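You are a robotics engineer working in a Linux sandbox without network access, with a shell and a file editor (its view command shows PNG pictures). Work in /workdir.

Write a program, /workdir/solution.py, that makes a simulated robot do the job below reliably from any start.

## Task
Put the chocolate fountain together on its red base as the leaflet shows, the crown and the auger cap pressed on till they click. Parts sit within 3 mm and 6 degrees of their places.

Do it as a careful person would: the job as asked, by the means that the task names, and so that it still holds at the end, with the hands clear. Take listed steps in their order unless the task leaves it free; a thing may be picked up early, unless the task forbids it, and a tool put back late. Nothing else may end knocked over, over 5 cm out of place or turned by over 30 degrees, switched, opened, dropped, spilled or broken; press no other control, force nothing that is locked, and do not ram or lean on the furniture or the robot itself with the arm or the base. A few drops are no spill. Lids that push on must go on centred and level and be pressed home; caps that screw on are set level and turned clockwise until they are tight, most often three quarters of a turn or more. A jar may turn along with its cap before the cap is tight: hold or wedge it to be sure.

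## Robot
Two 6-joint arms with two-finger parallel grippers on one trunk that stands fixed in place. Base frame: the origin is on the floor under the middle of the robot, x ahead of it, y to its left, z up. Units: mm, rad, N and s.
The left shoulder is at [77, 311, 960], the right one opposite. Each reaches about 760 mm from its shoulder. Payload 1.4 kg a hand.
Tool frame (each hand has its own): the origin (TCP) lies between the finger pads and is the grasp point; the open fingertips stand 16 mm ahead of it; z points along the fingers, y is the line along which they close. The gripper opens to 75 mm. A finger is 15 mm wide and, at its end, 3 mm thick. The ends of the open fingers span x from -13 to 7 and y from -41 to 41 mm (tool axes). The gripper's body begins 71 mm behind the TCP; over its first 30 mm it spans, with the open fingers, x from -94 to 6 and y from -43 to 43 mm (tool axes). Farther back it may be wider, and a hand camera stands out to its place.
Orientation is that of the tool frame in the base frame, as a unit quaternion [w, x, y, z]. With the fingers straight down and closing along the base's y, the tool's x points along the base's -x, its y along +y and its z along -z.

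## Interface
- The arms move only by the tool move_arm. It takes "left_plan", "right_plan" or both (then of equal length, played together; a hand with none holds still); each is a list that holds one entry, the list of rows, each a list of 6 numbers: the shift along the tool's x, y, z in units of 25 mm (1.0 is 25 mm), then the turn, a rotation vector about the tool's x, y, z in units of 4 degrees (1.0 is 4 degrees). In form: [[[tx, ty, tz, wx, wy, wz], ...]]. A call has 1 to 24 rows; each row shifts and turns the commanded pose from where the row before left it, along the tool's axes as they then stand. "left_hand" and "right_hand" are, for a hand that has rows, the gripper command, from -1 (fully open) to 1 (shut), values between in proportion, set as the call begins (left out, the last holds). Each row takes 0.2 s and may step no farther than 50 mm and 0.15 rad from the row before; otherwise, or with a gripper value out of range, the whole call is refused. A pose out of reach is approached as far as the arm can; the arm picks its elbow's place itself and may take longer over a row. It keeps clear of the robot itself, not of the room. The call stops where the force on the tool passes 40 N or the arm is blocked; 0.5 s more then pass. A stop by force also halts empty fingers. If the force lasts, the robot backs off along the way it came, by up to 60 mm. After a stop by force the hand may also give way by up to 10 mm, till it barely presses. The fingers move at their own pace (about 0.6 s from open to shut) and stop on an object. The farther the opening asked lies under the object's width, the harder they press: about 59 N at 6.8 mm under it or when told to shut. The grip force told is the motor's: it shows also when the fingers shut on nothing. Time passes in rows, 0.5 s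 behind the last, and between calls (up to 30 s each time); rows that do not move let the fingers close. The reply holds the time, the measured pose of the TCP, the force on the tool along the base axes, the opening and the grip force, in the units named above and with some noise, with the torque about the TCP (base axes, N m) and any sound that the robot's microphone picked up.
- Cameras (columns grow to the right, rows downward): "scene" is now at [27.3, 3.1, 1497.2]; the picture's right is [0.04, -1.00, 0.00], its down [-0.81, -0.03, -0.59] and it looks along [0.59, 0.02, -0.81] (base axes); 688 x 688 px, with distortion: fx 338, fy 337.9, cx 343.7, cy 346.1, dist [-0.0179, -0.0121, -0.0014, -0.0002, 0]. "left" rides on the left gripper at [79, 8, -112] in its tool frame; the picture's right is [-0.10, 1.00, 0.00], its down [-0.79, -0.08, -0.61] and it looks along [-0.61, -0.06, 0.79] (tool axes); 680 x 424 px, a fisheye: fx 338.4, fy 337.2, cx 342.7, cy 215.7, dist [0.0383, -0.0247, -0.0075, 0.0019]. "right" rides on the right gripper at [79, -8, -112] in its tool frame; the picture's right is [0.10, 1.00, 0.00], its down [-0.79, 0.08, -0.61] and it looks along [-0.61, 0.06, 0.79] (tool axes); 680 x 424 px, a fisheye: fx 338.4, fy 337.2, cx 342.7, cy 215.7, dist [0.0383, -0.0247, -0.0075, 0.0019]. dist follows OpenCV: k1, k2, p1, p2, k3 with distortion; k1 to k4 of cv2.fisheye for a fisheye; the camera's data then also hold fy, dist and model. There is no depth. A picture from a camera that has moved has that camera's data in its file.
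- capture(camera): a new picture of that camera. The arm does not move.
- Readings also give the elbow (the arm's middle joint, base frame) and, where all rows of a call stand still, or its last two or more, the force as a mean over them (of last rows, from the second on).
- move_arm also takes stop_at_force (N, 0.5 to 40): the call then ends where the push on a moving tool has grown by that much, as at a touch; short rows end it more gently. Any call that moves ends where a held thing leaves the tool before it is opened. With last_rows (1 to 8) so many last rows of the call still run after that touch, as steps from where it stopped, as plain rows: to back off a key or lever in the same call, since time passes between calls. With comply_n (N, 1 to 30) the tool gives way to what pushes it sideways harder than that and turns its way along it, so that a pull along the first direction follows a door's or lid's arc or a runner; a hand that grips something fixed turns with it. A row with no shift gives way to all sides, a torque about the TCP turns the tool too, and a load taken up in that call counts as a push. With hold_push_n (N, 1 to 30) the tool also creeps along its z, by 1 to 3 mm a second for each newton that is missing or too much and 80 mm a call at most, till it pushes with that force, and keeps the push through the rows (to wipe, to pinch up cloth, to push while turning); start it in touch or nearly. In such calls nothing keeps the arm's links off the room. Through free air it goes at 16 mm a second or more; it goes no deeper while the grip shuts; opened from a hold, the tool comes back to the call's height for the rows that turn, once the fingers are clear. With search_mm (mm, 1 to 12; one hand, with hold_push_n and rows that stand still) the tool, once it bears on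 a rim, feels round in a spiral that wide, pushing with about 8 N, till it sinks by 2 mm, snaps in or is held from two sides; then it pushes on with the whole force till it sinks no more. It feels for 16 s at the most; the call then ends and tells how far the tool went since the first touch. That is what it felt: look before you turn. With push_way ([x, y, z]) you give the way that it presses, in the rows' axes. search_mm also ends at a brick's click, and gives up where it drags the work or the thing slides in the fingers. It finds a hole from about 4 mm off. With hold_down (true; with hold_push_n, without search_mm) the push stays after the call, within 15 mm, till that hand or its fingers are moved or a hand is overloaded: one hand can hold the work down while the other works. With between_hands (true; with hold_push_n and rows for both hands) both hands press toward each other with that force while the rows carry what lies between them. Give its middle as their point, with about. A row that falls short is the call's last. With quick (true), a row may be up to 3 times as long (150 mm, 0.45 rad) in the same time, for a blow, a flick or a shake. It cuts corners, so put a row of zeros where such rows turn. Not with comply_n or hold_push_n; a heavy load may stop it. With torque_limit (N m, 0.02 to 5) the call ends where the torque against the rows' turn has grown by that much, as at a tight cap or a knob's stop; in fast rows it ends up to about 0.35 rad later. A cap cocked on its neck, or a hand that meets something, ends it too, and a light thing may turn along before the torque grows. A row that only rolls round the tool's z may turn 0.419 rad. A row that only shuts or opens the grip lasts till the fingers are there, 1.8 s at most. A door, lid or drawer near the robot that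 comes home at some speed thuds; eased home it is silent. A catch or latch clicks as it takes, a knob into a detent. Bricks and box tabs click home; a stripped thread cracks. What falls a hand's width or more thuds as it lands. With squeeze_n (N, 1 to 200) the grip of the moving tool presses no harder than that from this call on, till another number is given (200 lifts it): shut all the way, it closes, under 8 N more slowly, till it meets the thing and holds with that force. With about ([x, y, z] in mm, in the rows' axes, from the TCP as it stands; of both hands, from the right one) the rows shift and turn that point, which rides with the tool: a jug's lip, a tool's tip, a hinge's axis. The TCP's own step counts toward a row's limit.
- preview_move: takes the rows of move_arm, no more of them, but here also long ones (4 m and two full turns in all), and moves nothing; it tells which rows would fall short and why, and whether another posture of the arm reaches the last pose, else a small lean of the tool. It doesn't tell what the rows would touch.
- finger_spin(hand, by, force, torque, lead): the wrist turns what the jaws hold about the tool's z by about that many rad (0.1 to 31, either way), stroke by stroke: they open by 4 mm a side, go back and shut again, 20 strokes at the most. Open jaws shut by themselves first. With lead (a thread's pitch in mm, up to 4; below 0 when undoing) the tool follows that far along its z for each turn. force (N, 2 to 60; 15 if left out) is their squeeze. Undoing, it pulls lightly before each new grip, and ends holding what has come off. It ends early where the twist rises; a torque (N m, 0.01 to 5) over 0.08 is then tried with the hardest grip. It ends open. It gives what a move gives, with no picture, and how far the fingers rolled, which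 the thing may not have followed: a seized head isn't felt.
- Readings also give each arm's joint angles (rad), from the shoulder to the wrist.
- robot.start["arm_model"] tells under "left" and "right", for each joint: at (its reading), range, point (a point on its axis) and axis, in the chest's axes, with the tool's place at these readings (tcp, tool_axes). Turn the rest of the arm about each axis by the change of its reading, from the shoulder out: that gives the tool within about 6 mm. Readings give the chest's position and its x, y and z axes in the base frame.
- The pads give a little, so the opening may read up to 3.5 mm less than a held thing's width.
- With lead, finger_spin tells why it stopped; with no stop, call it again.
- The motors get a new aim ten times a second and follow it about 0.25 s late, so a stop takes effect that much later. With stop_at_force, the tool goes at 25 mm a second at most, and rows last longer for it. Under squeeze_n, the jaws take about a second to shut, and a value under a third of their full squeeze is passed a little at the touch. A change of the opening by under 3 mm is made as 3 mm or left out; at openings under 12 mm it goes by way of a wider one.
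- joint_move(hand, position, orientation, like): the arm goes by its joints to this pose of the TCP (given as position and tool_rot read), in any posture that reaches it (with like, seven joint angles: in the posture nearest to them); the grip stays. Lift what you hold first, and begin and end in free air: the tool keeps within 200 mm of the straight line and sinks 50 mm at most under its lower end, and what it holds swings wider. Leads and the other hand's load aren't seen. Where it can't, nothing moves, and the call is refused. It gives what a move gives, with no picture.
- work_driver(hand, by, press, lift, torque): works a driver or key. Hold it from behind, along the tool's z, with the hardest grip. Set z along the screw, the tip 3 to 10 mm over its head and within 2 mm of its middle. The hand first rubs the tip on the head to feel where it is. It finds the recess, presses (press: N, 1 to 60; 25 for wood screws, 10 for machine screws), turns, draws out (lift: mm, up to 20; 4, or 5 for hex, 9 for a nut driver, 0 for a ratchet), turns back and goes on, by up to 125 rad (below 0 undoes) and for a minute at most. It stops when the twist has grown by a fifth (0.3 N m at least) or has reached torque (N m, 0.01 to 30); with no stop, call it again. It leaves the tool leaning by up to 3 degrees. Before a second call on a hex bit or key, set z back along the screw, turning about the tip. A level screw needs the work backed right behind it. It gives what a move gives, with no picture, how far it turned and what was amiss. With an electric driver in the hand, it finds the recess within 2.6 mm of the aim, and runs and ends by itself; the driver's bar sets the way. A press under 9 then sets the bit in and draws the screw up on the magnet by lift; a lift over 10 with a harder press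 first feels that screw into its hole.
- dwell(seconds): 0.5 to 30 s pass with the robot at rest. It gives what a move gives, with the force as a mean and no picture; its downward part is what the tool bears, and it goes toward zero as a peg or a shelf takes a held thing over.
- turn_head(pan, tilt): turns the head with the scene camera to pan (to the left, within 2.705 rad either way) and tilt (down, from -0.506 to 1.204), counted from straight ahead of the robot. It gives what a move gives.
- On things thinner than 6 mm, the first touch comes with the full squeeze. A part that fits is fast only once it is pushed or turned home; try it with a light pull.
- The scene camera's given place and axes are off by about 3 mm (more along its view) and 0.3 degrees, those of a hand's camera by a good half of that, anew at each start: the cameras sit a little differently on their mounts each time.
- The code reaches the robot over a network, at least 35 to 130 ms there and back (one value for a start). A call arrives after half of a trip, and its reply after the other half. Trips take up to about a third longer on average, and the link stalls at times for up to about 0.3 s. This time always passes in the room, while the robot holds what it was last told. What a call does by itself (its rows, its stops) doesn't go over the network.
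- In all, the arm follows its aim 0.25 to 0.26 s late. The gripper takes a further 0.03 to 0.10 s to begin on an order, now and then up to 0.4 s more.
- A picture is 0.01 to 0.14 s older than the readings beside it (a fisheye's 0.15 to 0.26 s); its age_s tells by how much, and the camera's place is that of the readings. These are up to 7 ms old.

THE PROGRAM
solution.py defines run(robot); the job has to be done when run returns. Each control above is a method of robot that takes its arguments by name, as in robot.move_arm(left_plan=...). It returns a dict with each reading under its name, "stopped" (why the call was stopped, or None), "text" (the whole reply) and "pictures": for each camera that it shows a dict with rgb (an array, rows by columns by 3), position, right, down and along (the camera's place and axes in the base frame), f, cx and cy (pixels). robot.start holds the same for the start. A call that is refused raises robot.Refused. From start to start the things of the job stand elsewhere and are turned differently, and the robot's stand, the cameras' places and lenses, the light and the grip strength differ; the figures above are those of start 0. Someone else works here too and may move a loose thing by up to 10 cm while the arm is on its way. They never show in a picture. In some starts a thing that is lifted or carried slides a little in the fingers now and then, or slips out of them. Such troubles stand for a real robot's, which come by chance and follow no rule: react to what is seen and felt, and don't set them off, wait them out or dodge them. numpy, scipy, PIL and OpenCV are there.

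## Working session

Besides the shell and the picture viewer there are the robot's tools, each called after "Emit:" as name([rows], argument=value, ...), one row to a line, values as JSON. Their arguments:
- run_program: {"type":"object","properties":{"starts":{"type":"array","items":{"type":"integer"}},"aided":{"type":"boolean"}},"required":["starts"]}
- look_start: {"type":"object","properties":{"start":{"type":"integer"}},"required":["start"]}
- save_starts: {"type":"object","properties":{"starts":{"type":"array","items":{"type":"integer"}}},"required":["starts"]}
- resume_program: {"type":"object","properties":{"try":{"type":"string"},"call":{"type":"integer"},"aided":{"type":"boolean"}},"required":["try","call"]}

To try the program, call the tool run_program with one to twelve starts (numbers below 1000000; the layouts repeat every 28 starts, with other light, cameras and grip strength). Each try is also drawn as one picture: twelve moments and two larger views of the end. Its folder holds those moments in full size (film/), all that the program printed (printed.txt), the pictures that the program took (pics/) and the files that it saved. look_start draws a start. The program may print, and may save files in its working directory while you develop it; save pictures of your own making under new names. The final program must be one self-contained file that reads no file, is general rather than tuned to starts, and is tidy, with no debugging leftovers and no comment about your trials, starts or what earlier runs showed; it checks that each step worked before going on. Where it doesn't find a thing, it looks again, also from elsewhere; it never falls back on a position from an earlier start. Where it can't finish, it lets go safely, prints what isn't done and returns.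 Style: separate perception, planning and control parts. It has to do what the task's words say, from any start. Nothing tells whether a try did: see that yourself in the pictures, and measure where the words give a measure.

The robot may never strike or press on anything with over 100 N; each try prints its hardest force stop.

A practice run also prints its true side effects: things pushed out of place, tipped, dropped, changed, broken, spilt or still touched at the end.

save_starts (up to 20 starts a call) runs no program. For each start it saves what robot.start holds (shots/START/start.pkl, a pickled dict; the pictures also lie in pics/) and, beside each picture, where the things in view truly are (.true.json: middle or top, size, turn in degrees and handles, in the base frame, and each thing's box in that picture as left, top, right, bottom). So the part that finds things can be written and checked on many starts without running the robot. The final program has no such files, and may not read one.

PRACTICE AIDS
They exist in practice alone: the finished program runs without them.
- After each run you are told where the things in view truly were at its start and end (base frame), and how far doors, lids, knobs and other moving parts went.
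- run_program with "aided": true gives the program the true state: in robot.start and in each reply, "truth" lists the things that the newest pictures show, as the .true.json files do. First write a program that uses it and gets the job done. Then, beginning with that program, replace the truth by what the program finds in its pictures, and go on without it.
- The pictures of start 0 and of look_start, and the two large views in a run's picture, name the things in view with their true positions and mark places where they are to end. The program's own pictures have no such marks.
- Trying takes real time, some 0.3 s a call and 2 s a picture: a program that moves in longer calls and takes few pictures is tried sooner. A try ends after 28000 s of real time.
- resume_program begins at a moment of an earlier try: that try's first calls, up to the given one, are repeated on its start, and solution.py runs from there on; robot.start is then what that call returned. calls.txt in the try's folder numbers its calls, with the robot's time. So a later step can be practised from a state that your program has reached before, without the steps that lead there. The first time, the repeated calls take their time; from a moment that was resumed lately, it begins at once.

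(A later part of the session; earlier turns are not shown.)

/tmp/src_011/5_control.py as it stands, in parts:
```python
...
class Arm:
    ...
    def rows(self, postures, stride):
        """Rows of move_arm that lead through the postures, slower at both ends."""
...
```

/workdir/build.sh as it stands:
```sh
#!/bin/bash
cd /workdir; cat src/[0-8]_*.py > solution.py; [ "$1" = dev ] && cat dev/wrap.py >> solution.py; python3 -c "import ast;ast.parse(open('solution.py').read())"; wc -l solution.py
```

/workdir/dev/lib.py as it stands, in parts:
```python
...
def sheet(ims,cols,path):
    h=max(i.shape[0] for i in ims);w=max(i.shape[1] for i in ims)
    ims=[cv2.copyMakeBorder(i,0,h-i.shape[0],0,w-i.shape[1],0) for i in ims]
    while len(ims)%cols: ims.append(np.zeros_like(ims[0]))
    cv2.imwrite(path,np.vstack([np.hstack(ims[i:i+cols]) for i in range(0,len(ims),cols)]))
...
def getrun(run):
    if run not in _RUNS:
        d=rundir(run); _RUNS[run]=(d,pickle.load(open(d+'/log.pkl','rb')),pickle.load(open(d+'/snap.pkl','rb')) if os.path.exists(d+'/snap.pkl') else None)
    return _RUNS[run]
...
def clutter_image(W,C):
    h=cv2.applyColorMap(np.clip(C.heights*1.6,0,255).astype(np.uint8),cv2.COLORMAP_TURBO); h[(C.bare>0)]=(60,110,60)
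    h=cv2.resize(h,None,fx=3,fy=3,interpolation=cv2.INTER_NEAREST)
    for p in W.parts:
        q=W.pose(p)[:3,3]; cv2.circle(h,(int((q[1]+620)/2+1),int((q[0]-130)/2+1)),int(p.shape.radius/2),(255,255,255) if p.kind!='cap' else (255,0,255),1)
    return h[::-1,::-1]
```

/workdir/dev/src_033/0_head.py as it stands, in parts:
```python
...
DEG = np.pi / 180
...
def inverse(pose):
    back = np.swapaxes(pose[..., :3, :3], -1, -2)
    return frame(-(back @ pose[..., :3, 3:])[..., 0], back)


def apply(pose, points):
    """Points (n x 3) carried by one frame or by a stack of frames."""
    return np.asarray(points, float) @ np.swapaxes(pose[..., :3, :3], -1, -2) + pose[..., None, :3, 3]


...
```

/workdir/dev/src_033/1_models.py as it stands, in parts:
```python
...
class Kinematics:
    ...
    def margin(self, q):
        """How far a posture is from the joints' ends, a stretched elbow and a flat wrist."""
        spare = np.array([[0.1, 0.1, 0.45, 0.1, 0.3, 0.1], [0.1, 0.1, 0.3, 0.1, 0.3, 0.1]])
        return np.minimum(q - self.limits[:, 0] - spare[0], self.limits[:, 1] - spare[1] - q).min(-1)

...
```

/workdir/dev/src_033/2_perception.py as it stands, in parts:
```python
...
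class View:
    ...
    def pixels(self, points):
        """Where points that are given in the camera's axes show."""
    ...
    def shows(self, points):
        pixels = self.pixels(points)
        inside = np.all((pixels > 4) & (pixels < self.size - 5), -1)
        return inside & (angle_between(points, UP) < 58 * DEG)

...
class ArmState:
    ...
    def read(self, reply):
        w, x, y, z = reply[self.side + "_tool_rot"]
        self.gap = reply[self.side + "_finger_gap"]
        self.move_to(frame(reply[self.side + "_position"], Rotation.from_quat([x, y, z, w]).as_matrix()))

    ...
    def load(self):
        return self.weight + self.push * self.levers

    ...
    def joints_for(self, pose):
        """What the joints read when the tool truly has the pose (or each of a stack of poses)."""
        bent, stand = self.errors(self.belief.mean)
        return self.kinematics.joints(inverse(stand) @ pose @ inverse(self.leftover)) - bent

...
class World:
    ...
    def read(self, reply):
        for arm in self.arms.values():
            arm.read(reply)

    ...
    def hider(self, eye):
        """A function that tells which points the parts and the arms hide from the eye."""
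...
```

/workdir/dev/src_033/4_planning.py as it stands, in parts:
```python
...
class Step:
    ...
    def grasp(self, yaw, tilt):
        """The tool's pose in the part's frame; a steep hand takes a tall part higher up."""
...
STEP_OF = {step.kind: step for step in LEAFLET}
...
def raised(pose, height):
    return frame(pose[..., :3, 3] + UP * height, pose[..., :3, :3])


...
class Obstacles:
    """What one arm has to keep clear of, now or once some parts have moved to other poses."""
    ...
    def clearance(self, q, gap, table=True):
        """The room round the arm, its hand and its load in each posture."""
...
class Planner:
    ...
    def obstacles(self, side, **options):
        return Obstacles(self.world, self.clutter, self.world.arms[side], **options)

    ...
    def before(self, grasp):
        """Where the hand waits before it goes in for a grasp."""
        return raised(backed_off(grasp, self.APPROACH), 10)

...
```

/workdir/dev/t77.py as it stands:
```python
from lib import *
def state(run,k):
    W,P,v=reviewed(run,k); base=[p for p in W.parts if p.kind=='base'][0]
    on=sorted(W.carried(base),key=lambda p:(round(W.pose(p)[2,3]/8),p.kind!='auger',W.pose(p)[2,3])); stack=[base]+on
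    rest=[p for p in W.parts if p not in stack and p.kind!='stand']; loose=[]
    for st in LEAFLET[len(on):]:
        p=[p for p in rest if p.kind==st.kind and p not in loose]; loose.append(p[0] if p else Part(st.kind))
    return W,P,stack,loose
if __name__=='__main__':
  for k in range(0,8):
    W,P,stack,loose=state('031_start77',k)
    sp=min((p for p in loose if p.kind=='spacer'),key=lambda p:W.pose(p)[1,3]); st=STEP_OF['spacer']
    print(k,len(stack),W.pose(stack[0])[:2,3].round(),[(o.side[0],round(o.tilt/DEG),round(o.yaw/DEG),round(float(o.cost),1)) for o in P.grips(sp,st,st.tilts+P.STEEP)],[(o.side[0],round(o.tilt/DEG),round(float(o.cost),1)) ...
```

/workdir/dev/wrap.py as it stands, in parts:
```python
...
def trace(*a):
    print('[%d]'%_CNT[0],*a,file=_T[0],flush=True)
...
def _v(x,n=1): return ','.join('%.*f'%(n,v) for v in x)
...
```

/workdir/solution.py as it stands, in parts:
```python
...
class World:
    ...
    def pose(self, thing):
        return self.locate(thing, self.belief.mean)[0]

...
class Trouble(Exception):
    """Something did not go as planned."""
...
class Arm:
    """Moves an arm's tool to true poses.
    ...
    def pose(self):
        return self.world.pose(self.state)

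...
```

View /workdir/runs/034_start109/film.png

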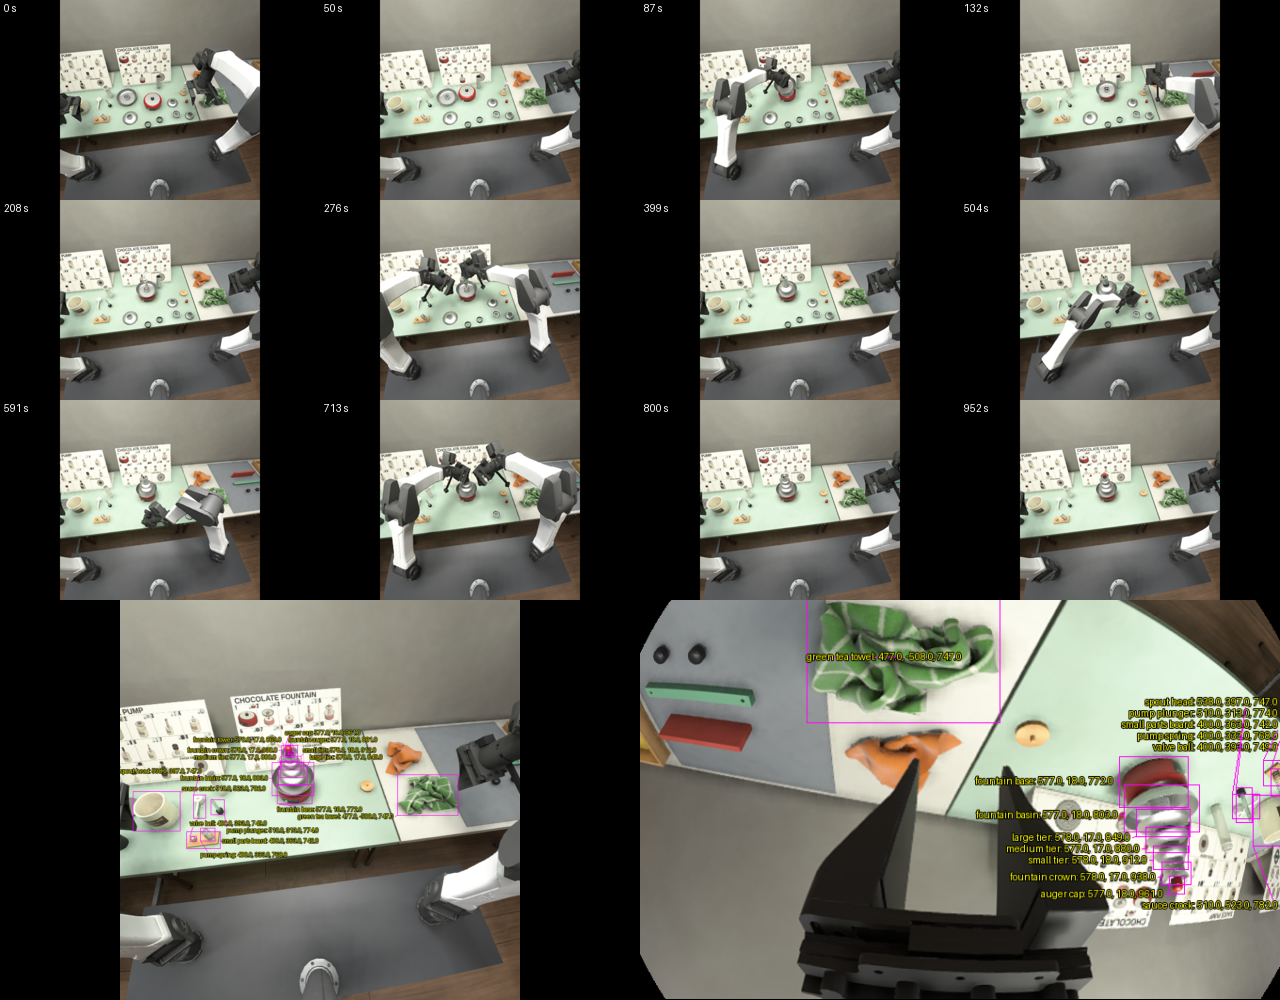

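```bash
cat /tmp/sim_part.txt; cd /workdir/runs; python3 - <<'E'
import glob,re,os,pickle,numpy as np
np.set_printoptions(suppress=True,precision=0)
for d in sorted(glob.glob('0*')):
    if not os.path.exists(d+'/log.pkl') or int(d[:3])<12 or 'left the tool' not in open(d+'/trace.txt').read(): continue
    L=pickle.load(open(d+'/log.pkl','rb'))
    for i,(n,kw,r) in enumerate(L):
        if r.get('stopped') and 'left the tool' in r['stopped']:
            s='left' if 'left hand' in r['stopped'] else 'right'
            j=max(k for k in range(i) if L[k][1].get(s+'_hand')==1)
            print(d,i,'since grip: %.1fs'%(r['time']-L[j][2]['time']),'from',np.array(L[j][2][s+'_position']),'moved',np.array(r[s+'_position'])-L[j][2][s+'_position'])
E
head -5 034_start109/calls.txt; ls 034_start109/pics | head -3;  ls 034_start109/pics | grep scene | grep png
```

```text
28
013_start48 279 since grip: 3.8s from [241. 230. 768.] moved [ 3.  3. 51.]
014_start48 554 since grip: 4.0s from [ 299. -155.  765.] moved [ 1.  2. 47.]
018_start46 604 since grip: 2.8s from [266. -74. 771.] moved [-0.  2. 15.]
018_start47 385 since grip: 7.2s from [ 497. -111.  762.] moved [-40. -19. 125.]
020_start30 386 since grip: 2.7s from [517. -74. 768.] moved [-2. -1. 14.]
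020_start34 529 since grip: 2.5s from [ 462. -333.  758.] moved [-0.  0. 16.]
020_start34 561 since grip: 7.1s from [ 458. -341.  759.] moved [ 19. 160. 193.]
020_start46 296 since grip: 7.2s from [322. 299. 761.] moved [  2.   0. 115.]
020_start46 605 since grip: 7.6s from [ 273. -179.  774.] moved [  5.  -0. 242.]
026_start61 391 since grip: 8.6s from [529. -85. 763.] moved [-84. -41. 230.]
032_start75 381 since grip: 4.2s from [ 498. -112.  762.] moved [ 3.  3. 50.]
033_start86 264 since grip: 9.3s from [342. 284. 776.] moved [ 44. -64. 186.]
033_start86 425 since grip: 2.6s from [518. -72. 770.] moved [ 0. -0. 17.]
033_start86 582 since grip: 3.9s from [ 346. -180.  759.] moved [ 1. -1. 50.]
033_start90 496 since grip: 6.6s from [ 461. -332.  758.] moved [25. 52. 89.]
033_start94 528 since grip: 2.5s from [ 365. -283.  789.] moved [-0.  1. 15.]
1 0.3 s preview_move
2 2.6 s move_arm
3 2.7 s preview_move
4 5.5 s move_arm
5 5.5 s capture
000_left.json
000_left.png
000_right.json
000_scene.png
006_scene.png
108_scene.png
187_scene.png
194_scene.png
271_scene.png
344_scene.png
407_scene.png
475_scene.png
543_scene.png
610_scene.png
669_scene.png
```

```bash
cd /workdir; cp solution.py dev/final_034.py; cat > dev/x6.py <<'E'

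# ---- dev only: let go of tiers and the crown in mid-carry, once each
_DROPPED=set(); _RNG=np.random.default_rng(); _send=Arm.send
def _dropping(self,rows,opening=None):
    part=getattr(self,'part',None)
    if part and part.kind in ('large tier','medium tier','small tier','crown') and part.kind not in _DROPPED and len(rows)>9 and opening is None:
        _DROPPED.add(part.kind); k=int(_RNG.integers(2,8))
        self.world.read(self.robot.move_arm(**{self.side+'_plan':[rows[:k]]}))
        at=self.world.pose(part)[:3,3]
        self.world.read(self.robot.move_arm(**{self.side+'_plan':[rows[k:k+3]],self.side+'_hand':1-2*min(75,self.state.gap+9)/75}))
        self.lead=np.zeros(6); trace('DROP FOUND',part.kind,'row',k,'of',len(rows),_v(at,0))
        raise Trouble('drop '+part.kind[:3])
    return _send(self,rows,opening)
Arm.send=_dropping
E
./build.sh dev; cat dev/x6.py >> solution.py
```

```text
2161 solution.py
```

Emit:
run_program(starts=[57,58,59,60,62,63,64,65], aided=true)

```text
start 57: the program ran to its end; ended at 1222 s after 922 calls; force stops 0; side effects: none; picture: runs/035_start57/film.png
truly, at the start (base frame, mm): fountain base middle [502.0, 25.0, 772.0], turned -86.0 degrees; fountain basin middle [575.0, 226.0, 745.0], turned -82.0 degrees; fountain auger middle [605.0, -212.0, 819.0], turned -119.0 degrees; fountain tower middle [530.0, -245.0, 797.0], turned -2.0 degrees; large tier middle [392.0, 224.0, 743.0], turned 147.0 degrees; tier spacer middle [323.0, 100.0, 738.0], turned 22.0 degrees; medium tier middle [499.0, -133.0, 743.0], turned -91.0 degrees; tier spacer middle [385.0, -3.0, 738.0], turned -90.0 degrees; small tier middle [366.0, -193.0, 743.0], turned 174.0 degrees; fountain crown middle [360.0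, -92.0, 742.0], turned 106.0 degrees; auger cap middle [617.0, -19.0, 742.0], turned -55.0 degrees; green tea towel middle [477.0, -458.0, 747.0], its own corners [[456.0, -369.0, 731.0], [415.0, -425.0, 731.0], [550.0, -536.0, 731.0], [575.0, -411.0, 732.0]], 27% lying open; pump spring middle [400.0, 383.0, 768.0], turned -90.0 degrees
truly, at the end (base frame, mm): fountain base middle [502.0, 25.0, 772.0], turned -86.0 degrees; fountain basin middle [502.0, 26.0, 803.0], turned -106.0 degrees; fountain auger middle [502.0, 25.0, 881.0], turned -62.0 degrees; fountain tower middle [503.0, 26.0, 869.0], turned 42.0 degrees; large tier middle [502.0, 26.0, 849.0], turned 74.0 degrees; medium tier middle [503.0, 27.0, 880.0], turned -96.0 degrees; small tier middle [502.0, 26.0, 912.0], turned -99.0 degrees; fountain crown middle [503.0, 26.0, 938.0], turned 109.0 degrees; auger cap middle [502.0, 25.0, 961.0], turned -105.0 degrees; pump spring middle [400.0, 383.0, 768.0], turned -90.0 degrees; valve ball middle [400.0, 443.0, 749.0], turned -90.0 degrees; small parts board middle [400.0, 413.0, 742.0], turned -90.0 degrees; green tea towel middle [477.0, -458.0, 747.0], its own corners [[456.0, -369.0, 731.0], [415.0, -425.0, 731.0], [550.0, -536.0, 731.0], [575.0, -411.0, 732.0]], 27% lying open; pump plunger middle [510.0, 363.0, 774.0], turned -90.0 degrees; sauce crock middle [510.0, 573.0, 782.0], turned -90.0 degrees; spout head middle [538.0, 448.0, 747.0], turned -90.0 degrees
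Trouble: drop lar
Trouble: drop med
Trouble: drop sma
Trouble: the left arm stopped short: stopped in row 4 (left hand): the held thing left the tool; the commanded pose is now the measured one
Trouble: drop cro
All parts are mounted.
wall 1592 cpu 126

start 58: the program ran to its end; ended at 1149 s after 882 calls; force stops 0; side effects: none; picture: runs/035_start58/film.png
truly, at the start (base frame, mm): fountain base middle [520.0, 83.0, 772.0], turned -85.0 degrees; fountain basin middle [554.0, 277.0, 745.0], turned -83.0 degrees; fountain auger middle [661.0, -187.0, 819.0], turned -102.0 degrees; fountain tower middle [453.0, -170.0, 797.0], turned 24.0 degrees; large tier middle [353.0, 279.0, 743.0], turned -48.0 degrees; tier spacer middle [355.0, -95.0, 738.0], turned -84.0 degrees; medium tier middle [524.0, -75.0, 743.0], turned -7.0 degrees; tier spacer middle [386.0, 121.0, 738.0], turned -62.0 degrees; small tier middle [346.0, -187.0, 743.0], turned 151.0 degrees; fountain crown middle [424.0, -39.0, 742.0], turned 3.0 degrees; auger cap middle [609.0, -63.0, 742.0], turned 50.0 degrees; green tea towel middle [477.0, -408.0, 747.0], its own corners [[456.0, -319.0, 731.0], [415.0, -375.0, 731.0], [550.0, -487.0, 731.0], [575.0, -361.0, 732.0]], 27% lying open; pump spring middle [400.0, 433.0, 768.0], turned -90.0 degrees; pump plunger middle [510.0, 413.0, 774.0], turned -90.0 degrees; small parts board middle [400.0, 463.0, 742.0], turned -90.0 degrees
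truly, at the end (base frame, mm): fountain base middle [520.0, 83.0, 772.0], turned -85.0 degrees; fountain basin middle [521.0, 83.0, 803.0], turned -127.0 degrees; fountain auger middle [520.0, 83.0, 881.0], turned -48.0 degrees; fountain tower middle [521.0, 83.0, 869.0], turned 36.0 degrees; large tier middle [520.0, 84.0, 849.0], turned -126.0 degrees; medium tier middle [521.0, 84.0, 880.0], turned -7.0 degrees; small tier middle [521.0, 84.0, 912.0], turned -127.0 degrees; fountain crown middle [521.0, 83.0, 938.0], turned 40.0 degrees; auger cap middle [520.0, 83.0, 961.0], turned 118.0 degrees; pump spring middle [400.0, 433.0, 768.0], turned -90.0 degrees; valve ball middle [400.0, 493.0, 749.0], turned -90.0 degrees; small parts board middle [400.0, 463.0, 742.0], turned -90.0 degrees; green tea towel middle [477.0, -408.0, 747.0], its own corners [[456.0, -319.0, 731.0], [415.0, -375.0, 731.0], [550.0, -487.0, 731.0], [575.0, -361.0, 732.0]], 27% lying open; pump plunger middle [510.0, 413.0, 774.0], turned -90.0 degrees; sauce crock middle [510.0, 623.0, 782.0], turned -90.0 degrees; pump barrel middle [600.0, 412.0, 794.0], turned -90.0 degrees
Trouble: drop lar
Trouble: drop med
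Trouble: drop sma
Trouble: drop cro
Trouble: the cap is not where it was
All parts are mounted.
wall 1511 cpu 109

start 59: the program ran to its end; ended at 1201 s after 880 calls; force stops 0; side effects: fountain small tier was dropped, not set down; fountain crown was dropped, not set down; fountain medium tier was dropped, not set down; picture: runs/035_start59/film.png
truly, at the start (base frame, mm): fountain base middle [520.0, 85.0, 772.0], turned -99.0 degrees; fountain basin middle [520.0, 268.0, 745.0], turned -90.0 degrees; fountain auger middle [589.0, -133.0, 819.0], turned -77.0 degrees; fountain tower middle [490.0, -154.0, 797.0], turned 77.0 degrees; large tier middle [343.0, 281.0, 743.0], turned -58.0 degrees; tier spacer middle [340.0, 88.0, 738.0], turned 5.0 degrees; medium tier middle [478.0, -62.0, 743.0], turned 86.0 degrees; tier spacer middle [294.0, -36.0, 738.0], turned 131.0 degrees; small tier middle [280.0, -154.0, 743.0], turned 95.0 degrees; fountain crown middle [379.0, -20.0, 742.0], turned -14.0 degrees; auger cap middle [358.0, -145.0, 742.0], turned -82.0 degrees; peg stand middle [589.0, -133.0, 741.0], turned -77.0 degrees; pump spring middle [350.0, 433.0, 768.0], turned -90.0 degrees; green tea towel middle [427.0, -408.0, 747.0], its own corners [[406.0, -319.0, 731.0], [365.0, -375.0, 731.0], [500.0, -487.0, 731.0], [525.0, -361.0, 732.0]], 27% lying open; pump plunger middle [460.0, 413.0, 774.0], turned -90.0 degrees; small parts board middle [350.0, 463.0, 742.0], turned -90.0 degrees
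truly, at the end (base frame, mm): fountain base middle [520.0, 85.0, 772.0], turned -99.0 degrees; fountain basin middle [520.0, 86.0, 803.0], turned -155.0 degrees; fountain auger middle [520.0, 85.0, 881.0], turned -50.0 degrees; fountain tower middle [521.0, 86.0, 869.0], turned 86.0 degrees; large tier middle [520.0, 86.0, 849.0], turned -143.0 degrees; medium tier middle [522.0, 86.0, 880.0], turned 103.0 degrees; small tier middle [520.0, 86.0, 912.0], turned 131.0 degrees; fountain crown middle [352.0, 19.0, 742.0], turned 92.0 degrees; auger cap middle [358.0, -145.0, 742.0], turned -82.0 degrees; pump spring middle [350.0, 433.0, 768.0], turned -90.0 degrees; valve ball middle [350.0, 493.0, 749.0], turned -90.0 degrees; small parts board middle [350.0, 463.0, 742.0], turned -90.0 degrees; pump plunger middle [460.0, 413.0, 774.0], turned -90.0 degrees; green tea towel middle [427.0, -408.0, 747.0], its own corners [[406.0, -319.0, 731.0], [365.0, -375.0, 731.0], [500.0, -487.0, 731.0], [525.0, -361.0, 732.0]], 27% lying open; pump barrel middle [550.0, 412.0, 794.0], turned -90.0 degrees; sauce crock middle [460.0, 623.0, 782.0], turned -90.0 degrees
Trouble: drop lar
Trouble: drop med
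Trouble: drop sma
Trouble: drop cro
Trouble: the crown is not where it was
Trouble: cannot find: crown
Trouble: cannot find: crown
Trouble: cannot find: crown
Trouble: cannot find: crown
Trouble: cannot find: crown
Trouble: cannot find: crown
Trouble: cannot find: crown
Not mounted: crown, cap
wall 1430 cpu 156

start 60: the program ran to its end; ended at 1138 s after 878 calls; force stops 0; side effects: none; picture: runs/035_start60/film.png
truly, at the start (base frame, mm): fountain base middle [487.0, -75.0, 772.0], turned -89.0 degrees; fountain basin middle [535.0, 109.0, 745.0], turned -95.0 degrees; fountain auger middle [544.0, -338.0, 819.0], turned -76.0 degrees; fountain tower middle [597.0, -129.0, 797.0], turned 90.0 degrees; large tier middle [324.0, 85.0, 743.0], turned -87.0 degrees; tier spacer middle [388.0, 192.0, 738.0], turned 82.0 degrees; medium tier middle [475.0, -230.0, 743.0], turned -88.0 degrees; tier spacer middle [280.0, -184.0, 738.0], turned 68.0 degrees; small tier middle [362.0, -279.0, 743.0], turned -87.0 degrees; fountain crown middle [363.0, -186.0, 742.0], turned -6.0 degrees; auger cap middle [463.0, -365.0, 742.0], turned 177.0 degrees; pump spring middle [350.0, 283.0, 768.0], turned -90.0 degrees; peg stand middle [544.0, -338.0, 741.0], turned -76.0 degrees; pump plunger middle [460.0, 263.0, 774.0], turned -90.0 degrees; small parts board middle [350.0, 313.0, 742.0], turned -90.0 degrees; green tea towel middle [427.0, -558.0, 747.0], its own corners [[406.0, -469.0, 731.0], [365.0, -525.0, 731.0], [500.0, -637.0, 731.0], [525.0, -511.0, 732.0]], 27% lying open
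truly, at the end (base frame, mm): fountain base middle [487.0, -75.0, 772.0], turned -89.0 degrees; fountain basin middle [488.0, -75.0, 803.0], turned -90.0 degrees; fountain auger middle [487.0, -75.0, 881.0], turned -17.0 degrees; fountain tower middle [488.0, -75.0, 869.0], turned 48.0 degrees; large tier middle [488.0, -74.0, 849.0], turned -157.0 degrees; medium tier middle [488.0, -74.0, 880.0], turned -93.0 degrees; small tier middle [488.0, -74.0, 911.0], turned -76.0 degrees; fountain crown middle [488.0, -75.0, 938.0], turned -20.0 degrees; auger cap middle [487.0, -75.0, 961.0], turned -91.0 degrees; sauce crock middle [460.0, 473.0, 782.0], turned -90.0 degrees; valve ball middle [350.0, 343.0, 749.0], turned -90.0 degrees; pump spring middle [350.0, 283.0, 768.0], turned -90.0 degrees; small parts board middle [350.0, 313.0, 742.0], turned -90.0 degrees; green tea towel middle [427.0, -558.0, 747.0], its own corners [[406.0, -469.0, 731.0], [365.0, -525.0, 731.0], [500.0, -637.0, 731.0], [525.0, -511.0, 732.0]], 27% lying open; pump plunger middle [460.0, 263.0, 774.0], turned -90.0 degrees; spout head middle [488.0, 347.0, 747.0], turned -90.0 degrees
Trouble: drop lar
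Trouble: drop med
Trouble: drop sma
Trouble: drop cro
All parts are mounted.
wall 1500 cpu 105

start 62: the program ran to its end; ended at 574 s after 394 calls; force stops 0; side effects: none; picture: runs/035_start62/film.png
truly, at the start (base frame, mm): fountain base middle [577.0, -71.0, 772.0], turned -71.0 degrees; fountain basin middle [583.0, 136.0, 745.0], turned -96.0 degrees; fountain auger middle [651.0, -242.0, 819.0], turned -105.0 degrees; fountain tower middle [353.0, -73.0, 797.0], turned -22.0 degrees; large tier middle [394.0, 126.0, 743.0], turned -30.0 degrees; tier spacer middle [419.0, -1.0, 738.0], turned -168.0 degrees; medium tier middle [501.0, -235.0, 743.0], turned -82.0 degrees; tier spacer middle [369.0, -231.0, 738.0], turned 4.0 degrees; small tier middle [465.0, -336.0, 743.0], turned -87.0 degrees; fountain crown middle [435.0, -107.0, 742.0], turned -79.0 degrees; auger cap middle [564.0, -336.0, 742.0], turned 162.0 degrees; valve ball middle [400.0, 343.0, 749.0], turned -90.0 degrees; pump spring middle [400.0, 283.0, 768.0], turned -90.0 degrees; small parts board middle [400.0, 313.0, 742.0], turned -90.0 degrees; sauce crock middle [510.0, 473.0, 782.0], turned -90.0 degrees; pump plunger middle [510.0, 263.0, 774.0], turned -90.0 degrees
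truly, at the end (base frame, mm): fountain base middle [577.0, -71.0, 772.0], turned -71.0 degrees; fountain basin middle [577.0, -71.0, 803.0], turned -131.0 degrees; fountain auger middle [577.0, -71.0, 881.0], turned -75.0 degrees; fountain tower middle [577.0, -71.0, 869.0], turned -3.0 degrees; large tier middle [423.0, 3.0, 752.0], turned -39.0 degrees; tier spacer middle [383.0, -29.0, 738.0], turned -170.0 degrees; medium tier middle [501.0, -235.0, 743.0], turned -82.0 degrees; tier spacer middle [369.0, -231.0, 738.0], turned 4.0 degrees; small tier middle [465.0, -336.0, 743.0], turned -87.0 degrees; fountain crown middle [458.0, 198.0, 742.0], turned -125.0 degrees; auger cap middle [564.0, -336.0, 742.0], turned 162.0 degrees; valve ball middle [400.0, 343.0, 749.0], turned -90.0 degrees; pump spring middle [400.0, 283.0, 768.0], turned -90.0 degrees; sauce crock middle [510.0, 473.0, 782.0], turned -90.0 degrees; small parts board middle [400.0, 313.0, 742.0], turned -90.0 degrees; green tea towel middle [477.0, -558.0, 747.0], its own corners [[456.0, -469.0, 731.0], [415.0, -525.0, 731.0], [550.0, -637.0, 731.0], [575.0, -511.0, 732.0]], 27% lying open
Trouble: drop lar
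Trouble: the large tier is not where it was
Trouble: cannot find: large tier
Trouble: drop cro
Trouble: the large tier is out of reach
Trouble: the large tier is out of reach
Trouble: the large tier is out of reach
Trouble: the large tier is out of reach
Not mounted: large tier, spacer, medium tier, spacer, small tier, crown, cap
wall 754 cpu 118

start 63: the program ran to its end; ended at 708 s after 529 calls; force stops 0; side effects: none; picture: runs/035_start63/film.png
truly, at the start (base frame, mm): fountain base middle [546.0, 128.0, 772.0], turned -94.0 degrees; fountain basin middle [580.0, 317.0, 745.0], turned -90.0 degrees; fountain auger middle [611.0, -127.0, 819.0], turned -76.0 degrees; fountain tower middle [348.0, 14.0, 797.0], turned -24.0 degrees; large tier middle [404.0, 371.0, 743.0], turned 95.0 degrees; tier spacer middle [432.0, 264.0, 738.0], turned -159.0 degrees; medium tier middle [500.0, -35.0, 743.0], turned 113.0 degrees; tier spacer middle [412.0, 140.0, 738.0], turned 84.0 degrees; small tier middle [375.0, -100.0, 743.0], turned 100.0 degrees; fountain crown middle [341.0, 237.0, 742.0], turned -159.0 degrees; auger cap middle [405.0, 2.0, 742.0], turned 90.0 degrees; pump spring middle [400.0, 483.0, 768.0], turned -90.0 degrees; green tea towel middle [477.0, -358.0, 747.0], its own corners [[456.0, -269.0, 731.0], [415.0, -325.0, 731.0], [550.0, -437.0, 731.0], [575.0, -311.0, 732.0]], 27% lying open; peg stand middle [611.0, -127.0, 741.0], turned -76.0 degrees
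truly, at the end (base frame, mm): fountain base middle [547.0, 128.0, 772.0], turned -94.0 degrees; fountain basin middle [547.0, 128.0, 803.0], turned -89.0 degrees; fountain auger middle [547.0, 128.0, 881.0], turned -46.0 degrees; fountain tower middle [548.0, 128.0, 869.0], turned 21.0 degrees; large tier middle [547.0, 128.0, 849.0], turned 56.0 degrees; tier spacer middle [668.0, 238.0, 738.0], turned -55.0 degrees; medium tier middle [547.0, 128.0, 881.0], turned 85.0 degrees; small tier middle [375.0, -100.0, 743.0], turned 100.0 degrees; fountain crown middle [341.0, 237.0, 742.0], turned -159.0 degrees; auger cap middle [405.0, 2.0, 742.0], turned 90.0 degrees; pump spring middle [400.0, 483.0, 768.0], turned -90.0 degrees; valve ball middle [400.0, 543.0, 749.0], turned -90.0 degrees; small parts board middle [400.0, 513.0, 742.0], turned -90.0 degrees; green tea towel middle [477.0, -358.0, 747.0], its own corners [[456.0, -269.0, 731.0], [415.0, -325.0, 731.0], [550.0, -437.0, 731.0], [575.0, -311.0, 732.0]], 27% lying open; pump plunger middle [510.0, 463.0, 774.0], turned -90.0 degrees; pump barrel middle [600.0, 462.0, 794.0], turned -90.0 degrees
Trouble: drop lar
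Trouble: drop med
Trouble: the spacer is out of reach
Trouble: the spacer is out of reach
Trouble: the spacer is out of reach
Trouble: the spacer is out of reach
Trouble: the spacer is out of reach
Trouble: the spacer is out of reach
Trouble: the spacer is out of reach
Trouble: the spacer is out of reach
Trouble: the spacer is out of reach
Not mounted: spacer, small tier, crown, cap
wall 1023 cpu 83

start 64: the program ran to its end; ended at 1115 s after 827 calls; force stops 0; side effects: fountain crown was dropped, not set down; fountain small tier was dropped, not set down; fountain medium tier was dropped, not set down; picture: runs/035_start64/film.png
truly, at the start (base frame, mm): fountain base middle [530.0, 85.0, 772.0], turned -99.0 degrees; fountain basin middle [530.0, 268.0, 745.0], turned -90.0 degrees; fountain auger middle [650.0, -122.0, 819.0], turned -79.0 degrees; fountain tower middle [512.0, -205.0, 797.0], turned -115.0 degrees; large tier middle [350.0, 283.0, 743.0], turned 30.0 degrees; tier spacer middle [387.0, 114.0, 738.0], turned 160.0 degrees; medium tier middle [487.0, -92.0, 743.0], turned -76.0 degrees; tier spacer middle [383.0, 41.0, 738.0], turned 110.0 degrees; small tier middle [336.0, -179.0, 743.0], turned 5.0 degrees; fountain crown middle [334.0, -70.0, 742.0], turned -105.0 degrees; auger cap middle [299.0, 127.0, 742.0], turned 137.0 degrees; green tea towel middle [427.0, -408.0, 747.0], its own corners [[406.0, -319.0, 731.0], [365.0, -375.0, 731.0], [500.0, -486.0, 731.0], [525.0, -361.0, 732.0]], 27% lying open; pump spring middle [350.0, 433.0, 768.0], turned -90.0 degrees; pump plunger middle [460.0, 413.0, 774.0], turned -90.0 degrees; small parts board middle [350.0, 463.0, 742.0], turned -90.0 degrees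; valve ball middle [350.0, 493.0, 749.0], turned -90.0 degrees
truly, at the end (base frame, mm): fountain base middle [530.0, 85.0, 772.0], turned -99.0 degrees; fountain basin middle [530.0, 85.0, 803.0], turned -102.0 degrees; fountain auger middle [530.0, 85.0, 881.0], turned -33.0 degrees; fountain tower middle [531.0, 86.0, 869.0], turned -102.0 degrees; large tier middle [531.0, 86.0, 849.0], turned 49.0 degrees; medium tier middle [530.0, 86.0, 880.0], turned -64.0 degrees; small tier middle [530.0, 86.0, 912.0], turned 58.0 degrees; fountain crown middle [531.0, 86.0, 938.0], turned -105.0 degrees; auger cap middle [530.0, 85.0, 961.0], turned 167.0 degrees; pump spring middle [350.0, 433.0, 768.0], turned -90.0 degrees; valve ball middle [350.0, 493.0, 749.0], turned -90.0 degrees; small parts board middle [350.0, 463.0, 742.0], turned -90.0 degrees; green tea towel middle [427.0, -408.0, 747.0], its own corners [[406.0, -319.0, 731.0], [365.0, -375.0, 731.0], [500.0, -486.0, 731.0], [525.0, -361.0, 732.0]], 27% lying open; pump plunger middle [460.0, 413.0, 774.0], turned -90.0 degrees; pump barrel middle [550.0, 413.0, 794.0], turned -90.0 degrees; sauce crock middle [460.0, 623.0, 782.0], turned -90.0 degrees
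Trouble: drop lar
Trouble: drop med
Trouble: drop sma
Trouble: drop cro
All parts are mounted.
wall 1460 cpu 99

start 65: the program ran to its end; ended at 1078 s after 788 calls; force stops 0; side effects: none; picture: runs/035_start65/film.png
truly, at the start (base frame, mm): fountain base middle [487.0, 82.0, 772.0], turned 14.0 degrees; fountain basin middle [521.0, 275.0, 745.0], turned -83.0 degrees; fountain auger middle [585.0, -118.0, 819.0], turned -92.0 degrees; fountain tower middle [511.0, -158.0, 797.0], turned -17.0 degrees; large tier middle [329.0, 311.0, 743.0], turned -104.0 degrees; tier spacer middle [295.0, 116.0, 738.0], turned -133.0 degrees; medium tier middle [475.0, -67.0, 743.0], turned -90.0 degrees; tier spacer middle [326.0, -169.0, 738.0], turned 7.0 degrees; small tier middle [410.0, -175.0, 743.0], turned -165.0 degrees; fountain crown middle [379.0, -71.0, 742.0], turned -73.0 degrees; auger cap middle [369.0, 120.0, 742.0], turned -66.0 degrees; peg stand middle [585.0, -118.0, 741.0], turned -92.0 degrees; pump spring middle [350.0, 433.0, 768.0], turned -90.0 degrees; pump plunger middle [460.0, 413.0, 774.0], turned -90.0 degrees; green tea towel middle [427.0, -408.0, 747.0], its own corners [[406.0, -319.0, 731.0], [365.0, -375.0, 731.0], [500.0, -486.0, 731.0], [525.0, -361.0, 732.0]], 27% lying open; small parts board middle [350.0, 463.0, 742.0], turned -90.0 degrees
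truly, at the end (base frame, mm): fountain base middle [487.0, 82.0, 772.0], turned 14.0 degrees; fountain basin middle [487.0, 82.0, 803.0], turned -130.0 degrees; fountain auger middle [487.0, 82.0, 881.0], turned -94.0 degrees; fountain tower middle [488.0, 83.0, 869.0], turned -10.0 degrees; large tier middle [488.0, 82.0, 849.0], turned -169.0 degrees; medium tier middle [487.0, 83.0, 880.0], turned -112.0 degrees; small tier middle [488.0, 83.0, 912.0], turned -88.0 degrees; fountain crown middle [488.0, 83.0, 938.0], turned -66.0 degrees; auger cap middle [487.0, 82.0, 961.0], turned -89.0 degrees; pump spring middle [350.0, 433.0, 768.0], turned -90.0 degrees; valve ball middle [350.0, 493.0, 749.0], turned -90.0 degrees; small parts board middle [350.0, 463.0, 742.0], turned -90.0 degrees; green tea towel middle [427.0, -408.0, 747.0], its own corners [[406.0, -319.0, 731.0], [365.0, -375.0, 731.0], [500.0, -486.0, 731.0], [525.0, -361.0, 732.0]], 27% lying open; pump plunger middle [460.0, 413.0, 774.0], turned -90.0 degrees; pump barrel middle [550.0, 413.0, 794.0], turned -90.0 degrees; sauce crock middle [460.0, 623.0, 782.0], turned -90.0 degrees
Trouble: drop lar
Trouble: drop med
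Trouble: drop sma
Trouble: drop cro
All parts are mounted.
wall 1358 cpu 97
```

```bash
cd /workdir/dev; export OMP_NUM_THREADS=1 OPENBLAS_NUM_THREADS=1; cat /tmp/sim_part.txt; grep -h "DROP" ../runs/035*/trace.txt | wc -l; for s in 59 62 63; do grep -E "DROP|FOUND|PICK|TROUBLE" ../runs/035_start$s/trace.txt | tail -n +7 | tail -16 | cut -c1-110 | awk '!s[substr($0,index($0," "))]++'; echo; done; cat > t_d.py <<'E'
from lib import *
ims=[]
for run,spot in (('035_start59',(352,19)),('035_start62',(423,3)),('035_start63',(668,238))):
    d,L,S=getrun(run); spot=np.r_[spot,742.]
    caps=[n for n in S if isinstance(n,int)]; best=[]
    for n in sorted(caps)[-30:]:
        W,v=load(run,n); p=apply(inverse(W.pose(v)),[spot])
        if v.shows(p)[0] and not W.hider(W.pose(v)[:3,3])(np.array([spot+[0,0,25]]))[0]: best.append((np.linalg.norm(p),n))
    best.sort(); print(run,[(int(a),b) for a,b in best[:3]])
    for _,n in (best[0],best[min(2,len(best)-1)]):
        W,v=load(run,n); u=v.pixels(apply(inverse(W.pose(v)),[spot]))[0]
        im=cv2.getRectSubPix(v.rgb[...,::-1].astype(np.uint8),(160,120),tuple(map(float,u)))
        im=cv2.resize(im,None,fx=2.5,fy=2.5,interpolation=cv2.INTER_CUBIC); ims.append(im[::-1,::-1] if v.fisheye else im)
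sheet([ims[i] for i in (0,2,4,1,3,5)],3,'a.png')
E
python t_d.py
```

```text
28
('032_start82', 427, 'part') 1 ['moved cap'] 1.2 [512. -22.] [('cap', array([ 219., -234.]))]
('032_start85', 701, 'part') 1 ['moved cap'] 0.9 [503.  24.] [('cap', array([ 97., -15.]))]
('032_start75', 720, 'part') 1 ['moved cap'] 0.5 [485.  47.] [('cap', array([115., -30.]))]
dead ends 3 of 224
28
[577] TROUBLE in send : drop sma
[583] FOUND sml 287,-167,730
[583] PICK small tier 287,-167,730 left tilt 54 yaw -72 cost 0.7 
[639] PICK crown 377,-14,730 left tilt 50 yaw -42 cost 0.3 
[667] DROP FOUND crown row 6 of 15 390,-29,907
[667] TROUBLE in send : drop cro
[672] FOUND cro 354,25,730
[672] PICK crown 354,25,730 left tilt 45 yaw -42 cost 0.8 
[675] TROUBLE in aim_at : the crown is not where it was
[706] TROUBLE in review : cannot find: crown

[264] FOUND lar 414,4,730
[264] PICK large tier 414,4,730 left tilt 54 yaw 30 cost 4.5 
[267] TROUBLE in aim_at : the large tier is not where it was
[276] TROUBLE in travel : the left arm finds no free path
[296] TROUBLE in review : cannot find: large tier
[316] FOUND lar 419,26,730 spa 429,-3,730
[316] PICK crown 425,-104,730 right tilt 50 yaw 84 cost 4.7 RELAY to 448,200,730
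[344] DROP FOUND crown row 4 of 26 420,-113,842
[344] TROUBLE in send : drop cro
[349] FOUND cro 417,-114,730
[349] PICK crown 417,-114,730 right tilt 50 yaw 90 cost 3.2 RELAY to 448,200,730
[391] FOUND cro 449,201,730
[391] TROUBLE in advance : the large tier is out of reach

[297] PICK large tier 425,268,730 right tilt 54 yaw 48 cost 1.3 
[357] PICK spacer 412,138,730 left tilt 48 yaw 12 cost 0.6 
[423] PICK medium tier 500,-37,730 left tilt 50 yaw -36 cost 0.5 
[451] DROP FOUND medium tier row 5 of 18 517,-52,869
[451] TROUBLE in send : drop med
[456] FOUND med 525,-57,730
[456] PICK medium tier 525,-57,730 left tilt 45 yaw -6 cost 1.3 
[521] TROUBLE in advance : the spacer is out of reach

035_start59 [(254, 800), (270, 814), (311, 832)]
035_start62 [(202, 267), (265, 326), (268, 273)]
035_start63 [(1013, 456), (1013, 423), (1013, 521)]
```

View /workdir/dev/a.png

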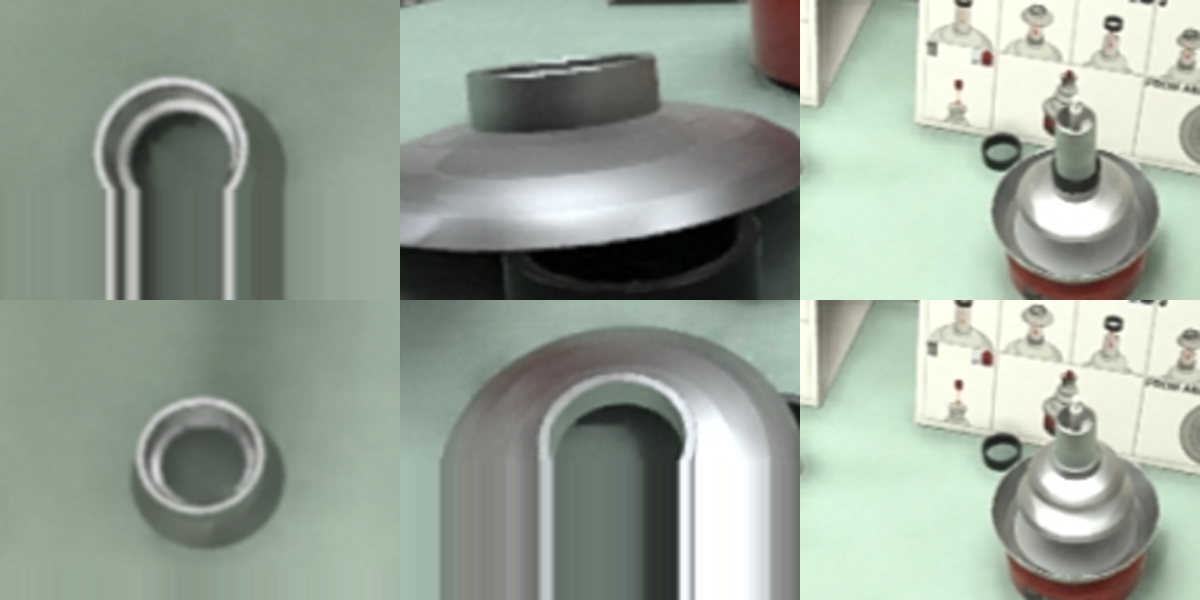

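```bash
cd /workdir/dev; export OMP_NUM_THREADS=1 OPENBLAS_NUM_THREADS=1; grep -E "FOUND" ../runs/035_start63/trace.txt | cut -c1-200 | head -5; cat > t63.py <<'E'
from t77 import *
d,L,S=getrun('035_start63'); K=sorted(n for n in S if isinstance(n,tuple)); print(K)
k=[i for i,n in enumerate(K) if n[1]>=521][0]
W,P,stack,loose=state('035_start63',k); sp=loose[0]; st=STEP_OF['spacer']; print(sp.kind,W.pose(sp)[:3,3])
cv2.imwrite('a.png',clutter_image(W,P.clutter))
a=W.arms['left']
for tilt in (70,60,48,36,20,0):
    g=W.pose(sp)@st.grasp(P.YAWS,tilt*DEG); tools=np.stack([P.before(g),g,raised(g,45)],1); q=a.joints_for(tools)
    m=np.nan_to_num(a.kinematics.margin(q),nan=-1).min(-1); ok=m>0
    if not ok.any(): print(tilt,'none',m.max()); continue
    O=P.obstacles('left',ignore=[sp]); c=O.clearance(q[ok],st.opening,False)
    O2=Obstacles(W,None,a,ignore=[sp]); c2=O2.clearance(q[ok],st.opening,False)
    print(tilt,[(int(round(y/DEG)),int(x.min()),int(x2.min())) for y,x,x2 in zip(P.YAWS[ok],c,c2)])
E
python t63.py
```

```text
[27] FOUND spa 432,263,730 spa 412,138,730 lar 405,370,730 cro 341,236,730 sml 374,-102,730 med 499,-37,730 bas 547,126,730 tow 347,12,730 stn 611,-129,730 cap 404,1,730 bsn 581,316,730
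[292] DROP FOUND large tier row 7 of 18 460,272,880
[297] FOUND lar 425,268,730 spa 669,236,730
[451] DROP FOUND medium tier row 5 of 18 517,-52,869
[456] FOUND med 525,-57,730
[('review', 27), ('review', 130), ('review', 189), ('review', 264), ('review', 297), ('review', 357), ('review', 423), ('review', 456), ('review', 521), ('review', 522), ('review', 523), ('review', 524), ('review', 525), ('review', 526), ('review', 527), ('review', 528), ('review', 529)]
spacer [668.73 236.04 730.11]
70 [(-66, -31, 36), (-60, -19, 33), (-54, -4, 32), (-48, -3, 27), (-42, -3, 22), (-36, -3, 20), (-30, -3, 16), (-24, -3, 10), (-18, 3, 5), (-12, -5, -5), (-6, -19, -19), (0, -34, -34), (6, -37, -37), (12, -38, -38), (18, -50, -50), (24, -59, -59), (30, -59, -59), (36, -62, -62), (42, -63, -63), (48, -59, -59), (54, -63, -63)]
60 [(-60, -3, 28), (-54, -3, 25), (-48, -3, 25), (-42, -3, 23), (-36, -3, 20), (-30, -3, 16), (-24, -3, 8), (-18, -3, -3), (-12, -11, -11), (-6, -11, -11), (0, -11, -11), (6, -15, -15), (12, -26, -26), (18, -37, -37), (24, -47, -47), (30, -53, -53), (36, -65, -65), (42, -69, -69), (48, -54, -54)]
48 [(-54, -3, 24), (-48, -3, 23), (-42, -3, 21), (-36, -3, 14), (-30, -3, 14), (-24, 3, 11), (-18, 3, 5), (-12, 1, 1), (-6, -4, -4), (0, -8, -8), (6, -9, -9), (12, -13, -13), (18, -23, -23), (24, -31, -31), (30, -35, -35), (36, -35, -35), (42, -36, -36)]
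36 [(-30, -3, 17), (-24, -3, 12), (-18, -3, 6), (-12, 3, 6), (-6, 3, 6), (0, 3, 6), (6, -3, -2), (12, -11, -11), (18, -15, -15)]
20 none -1.0
0 none -1.0
```

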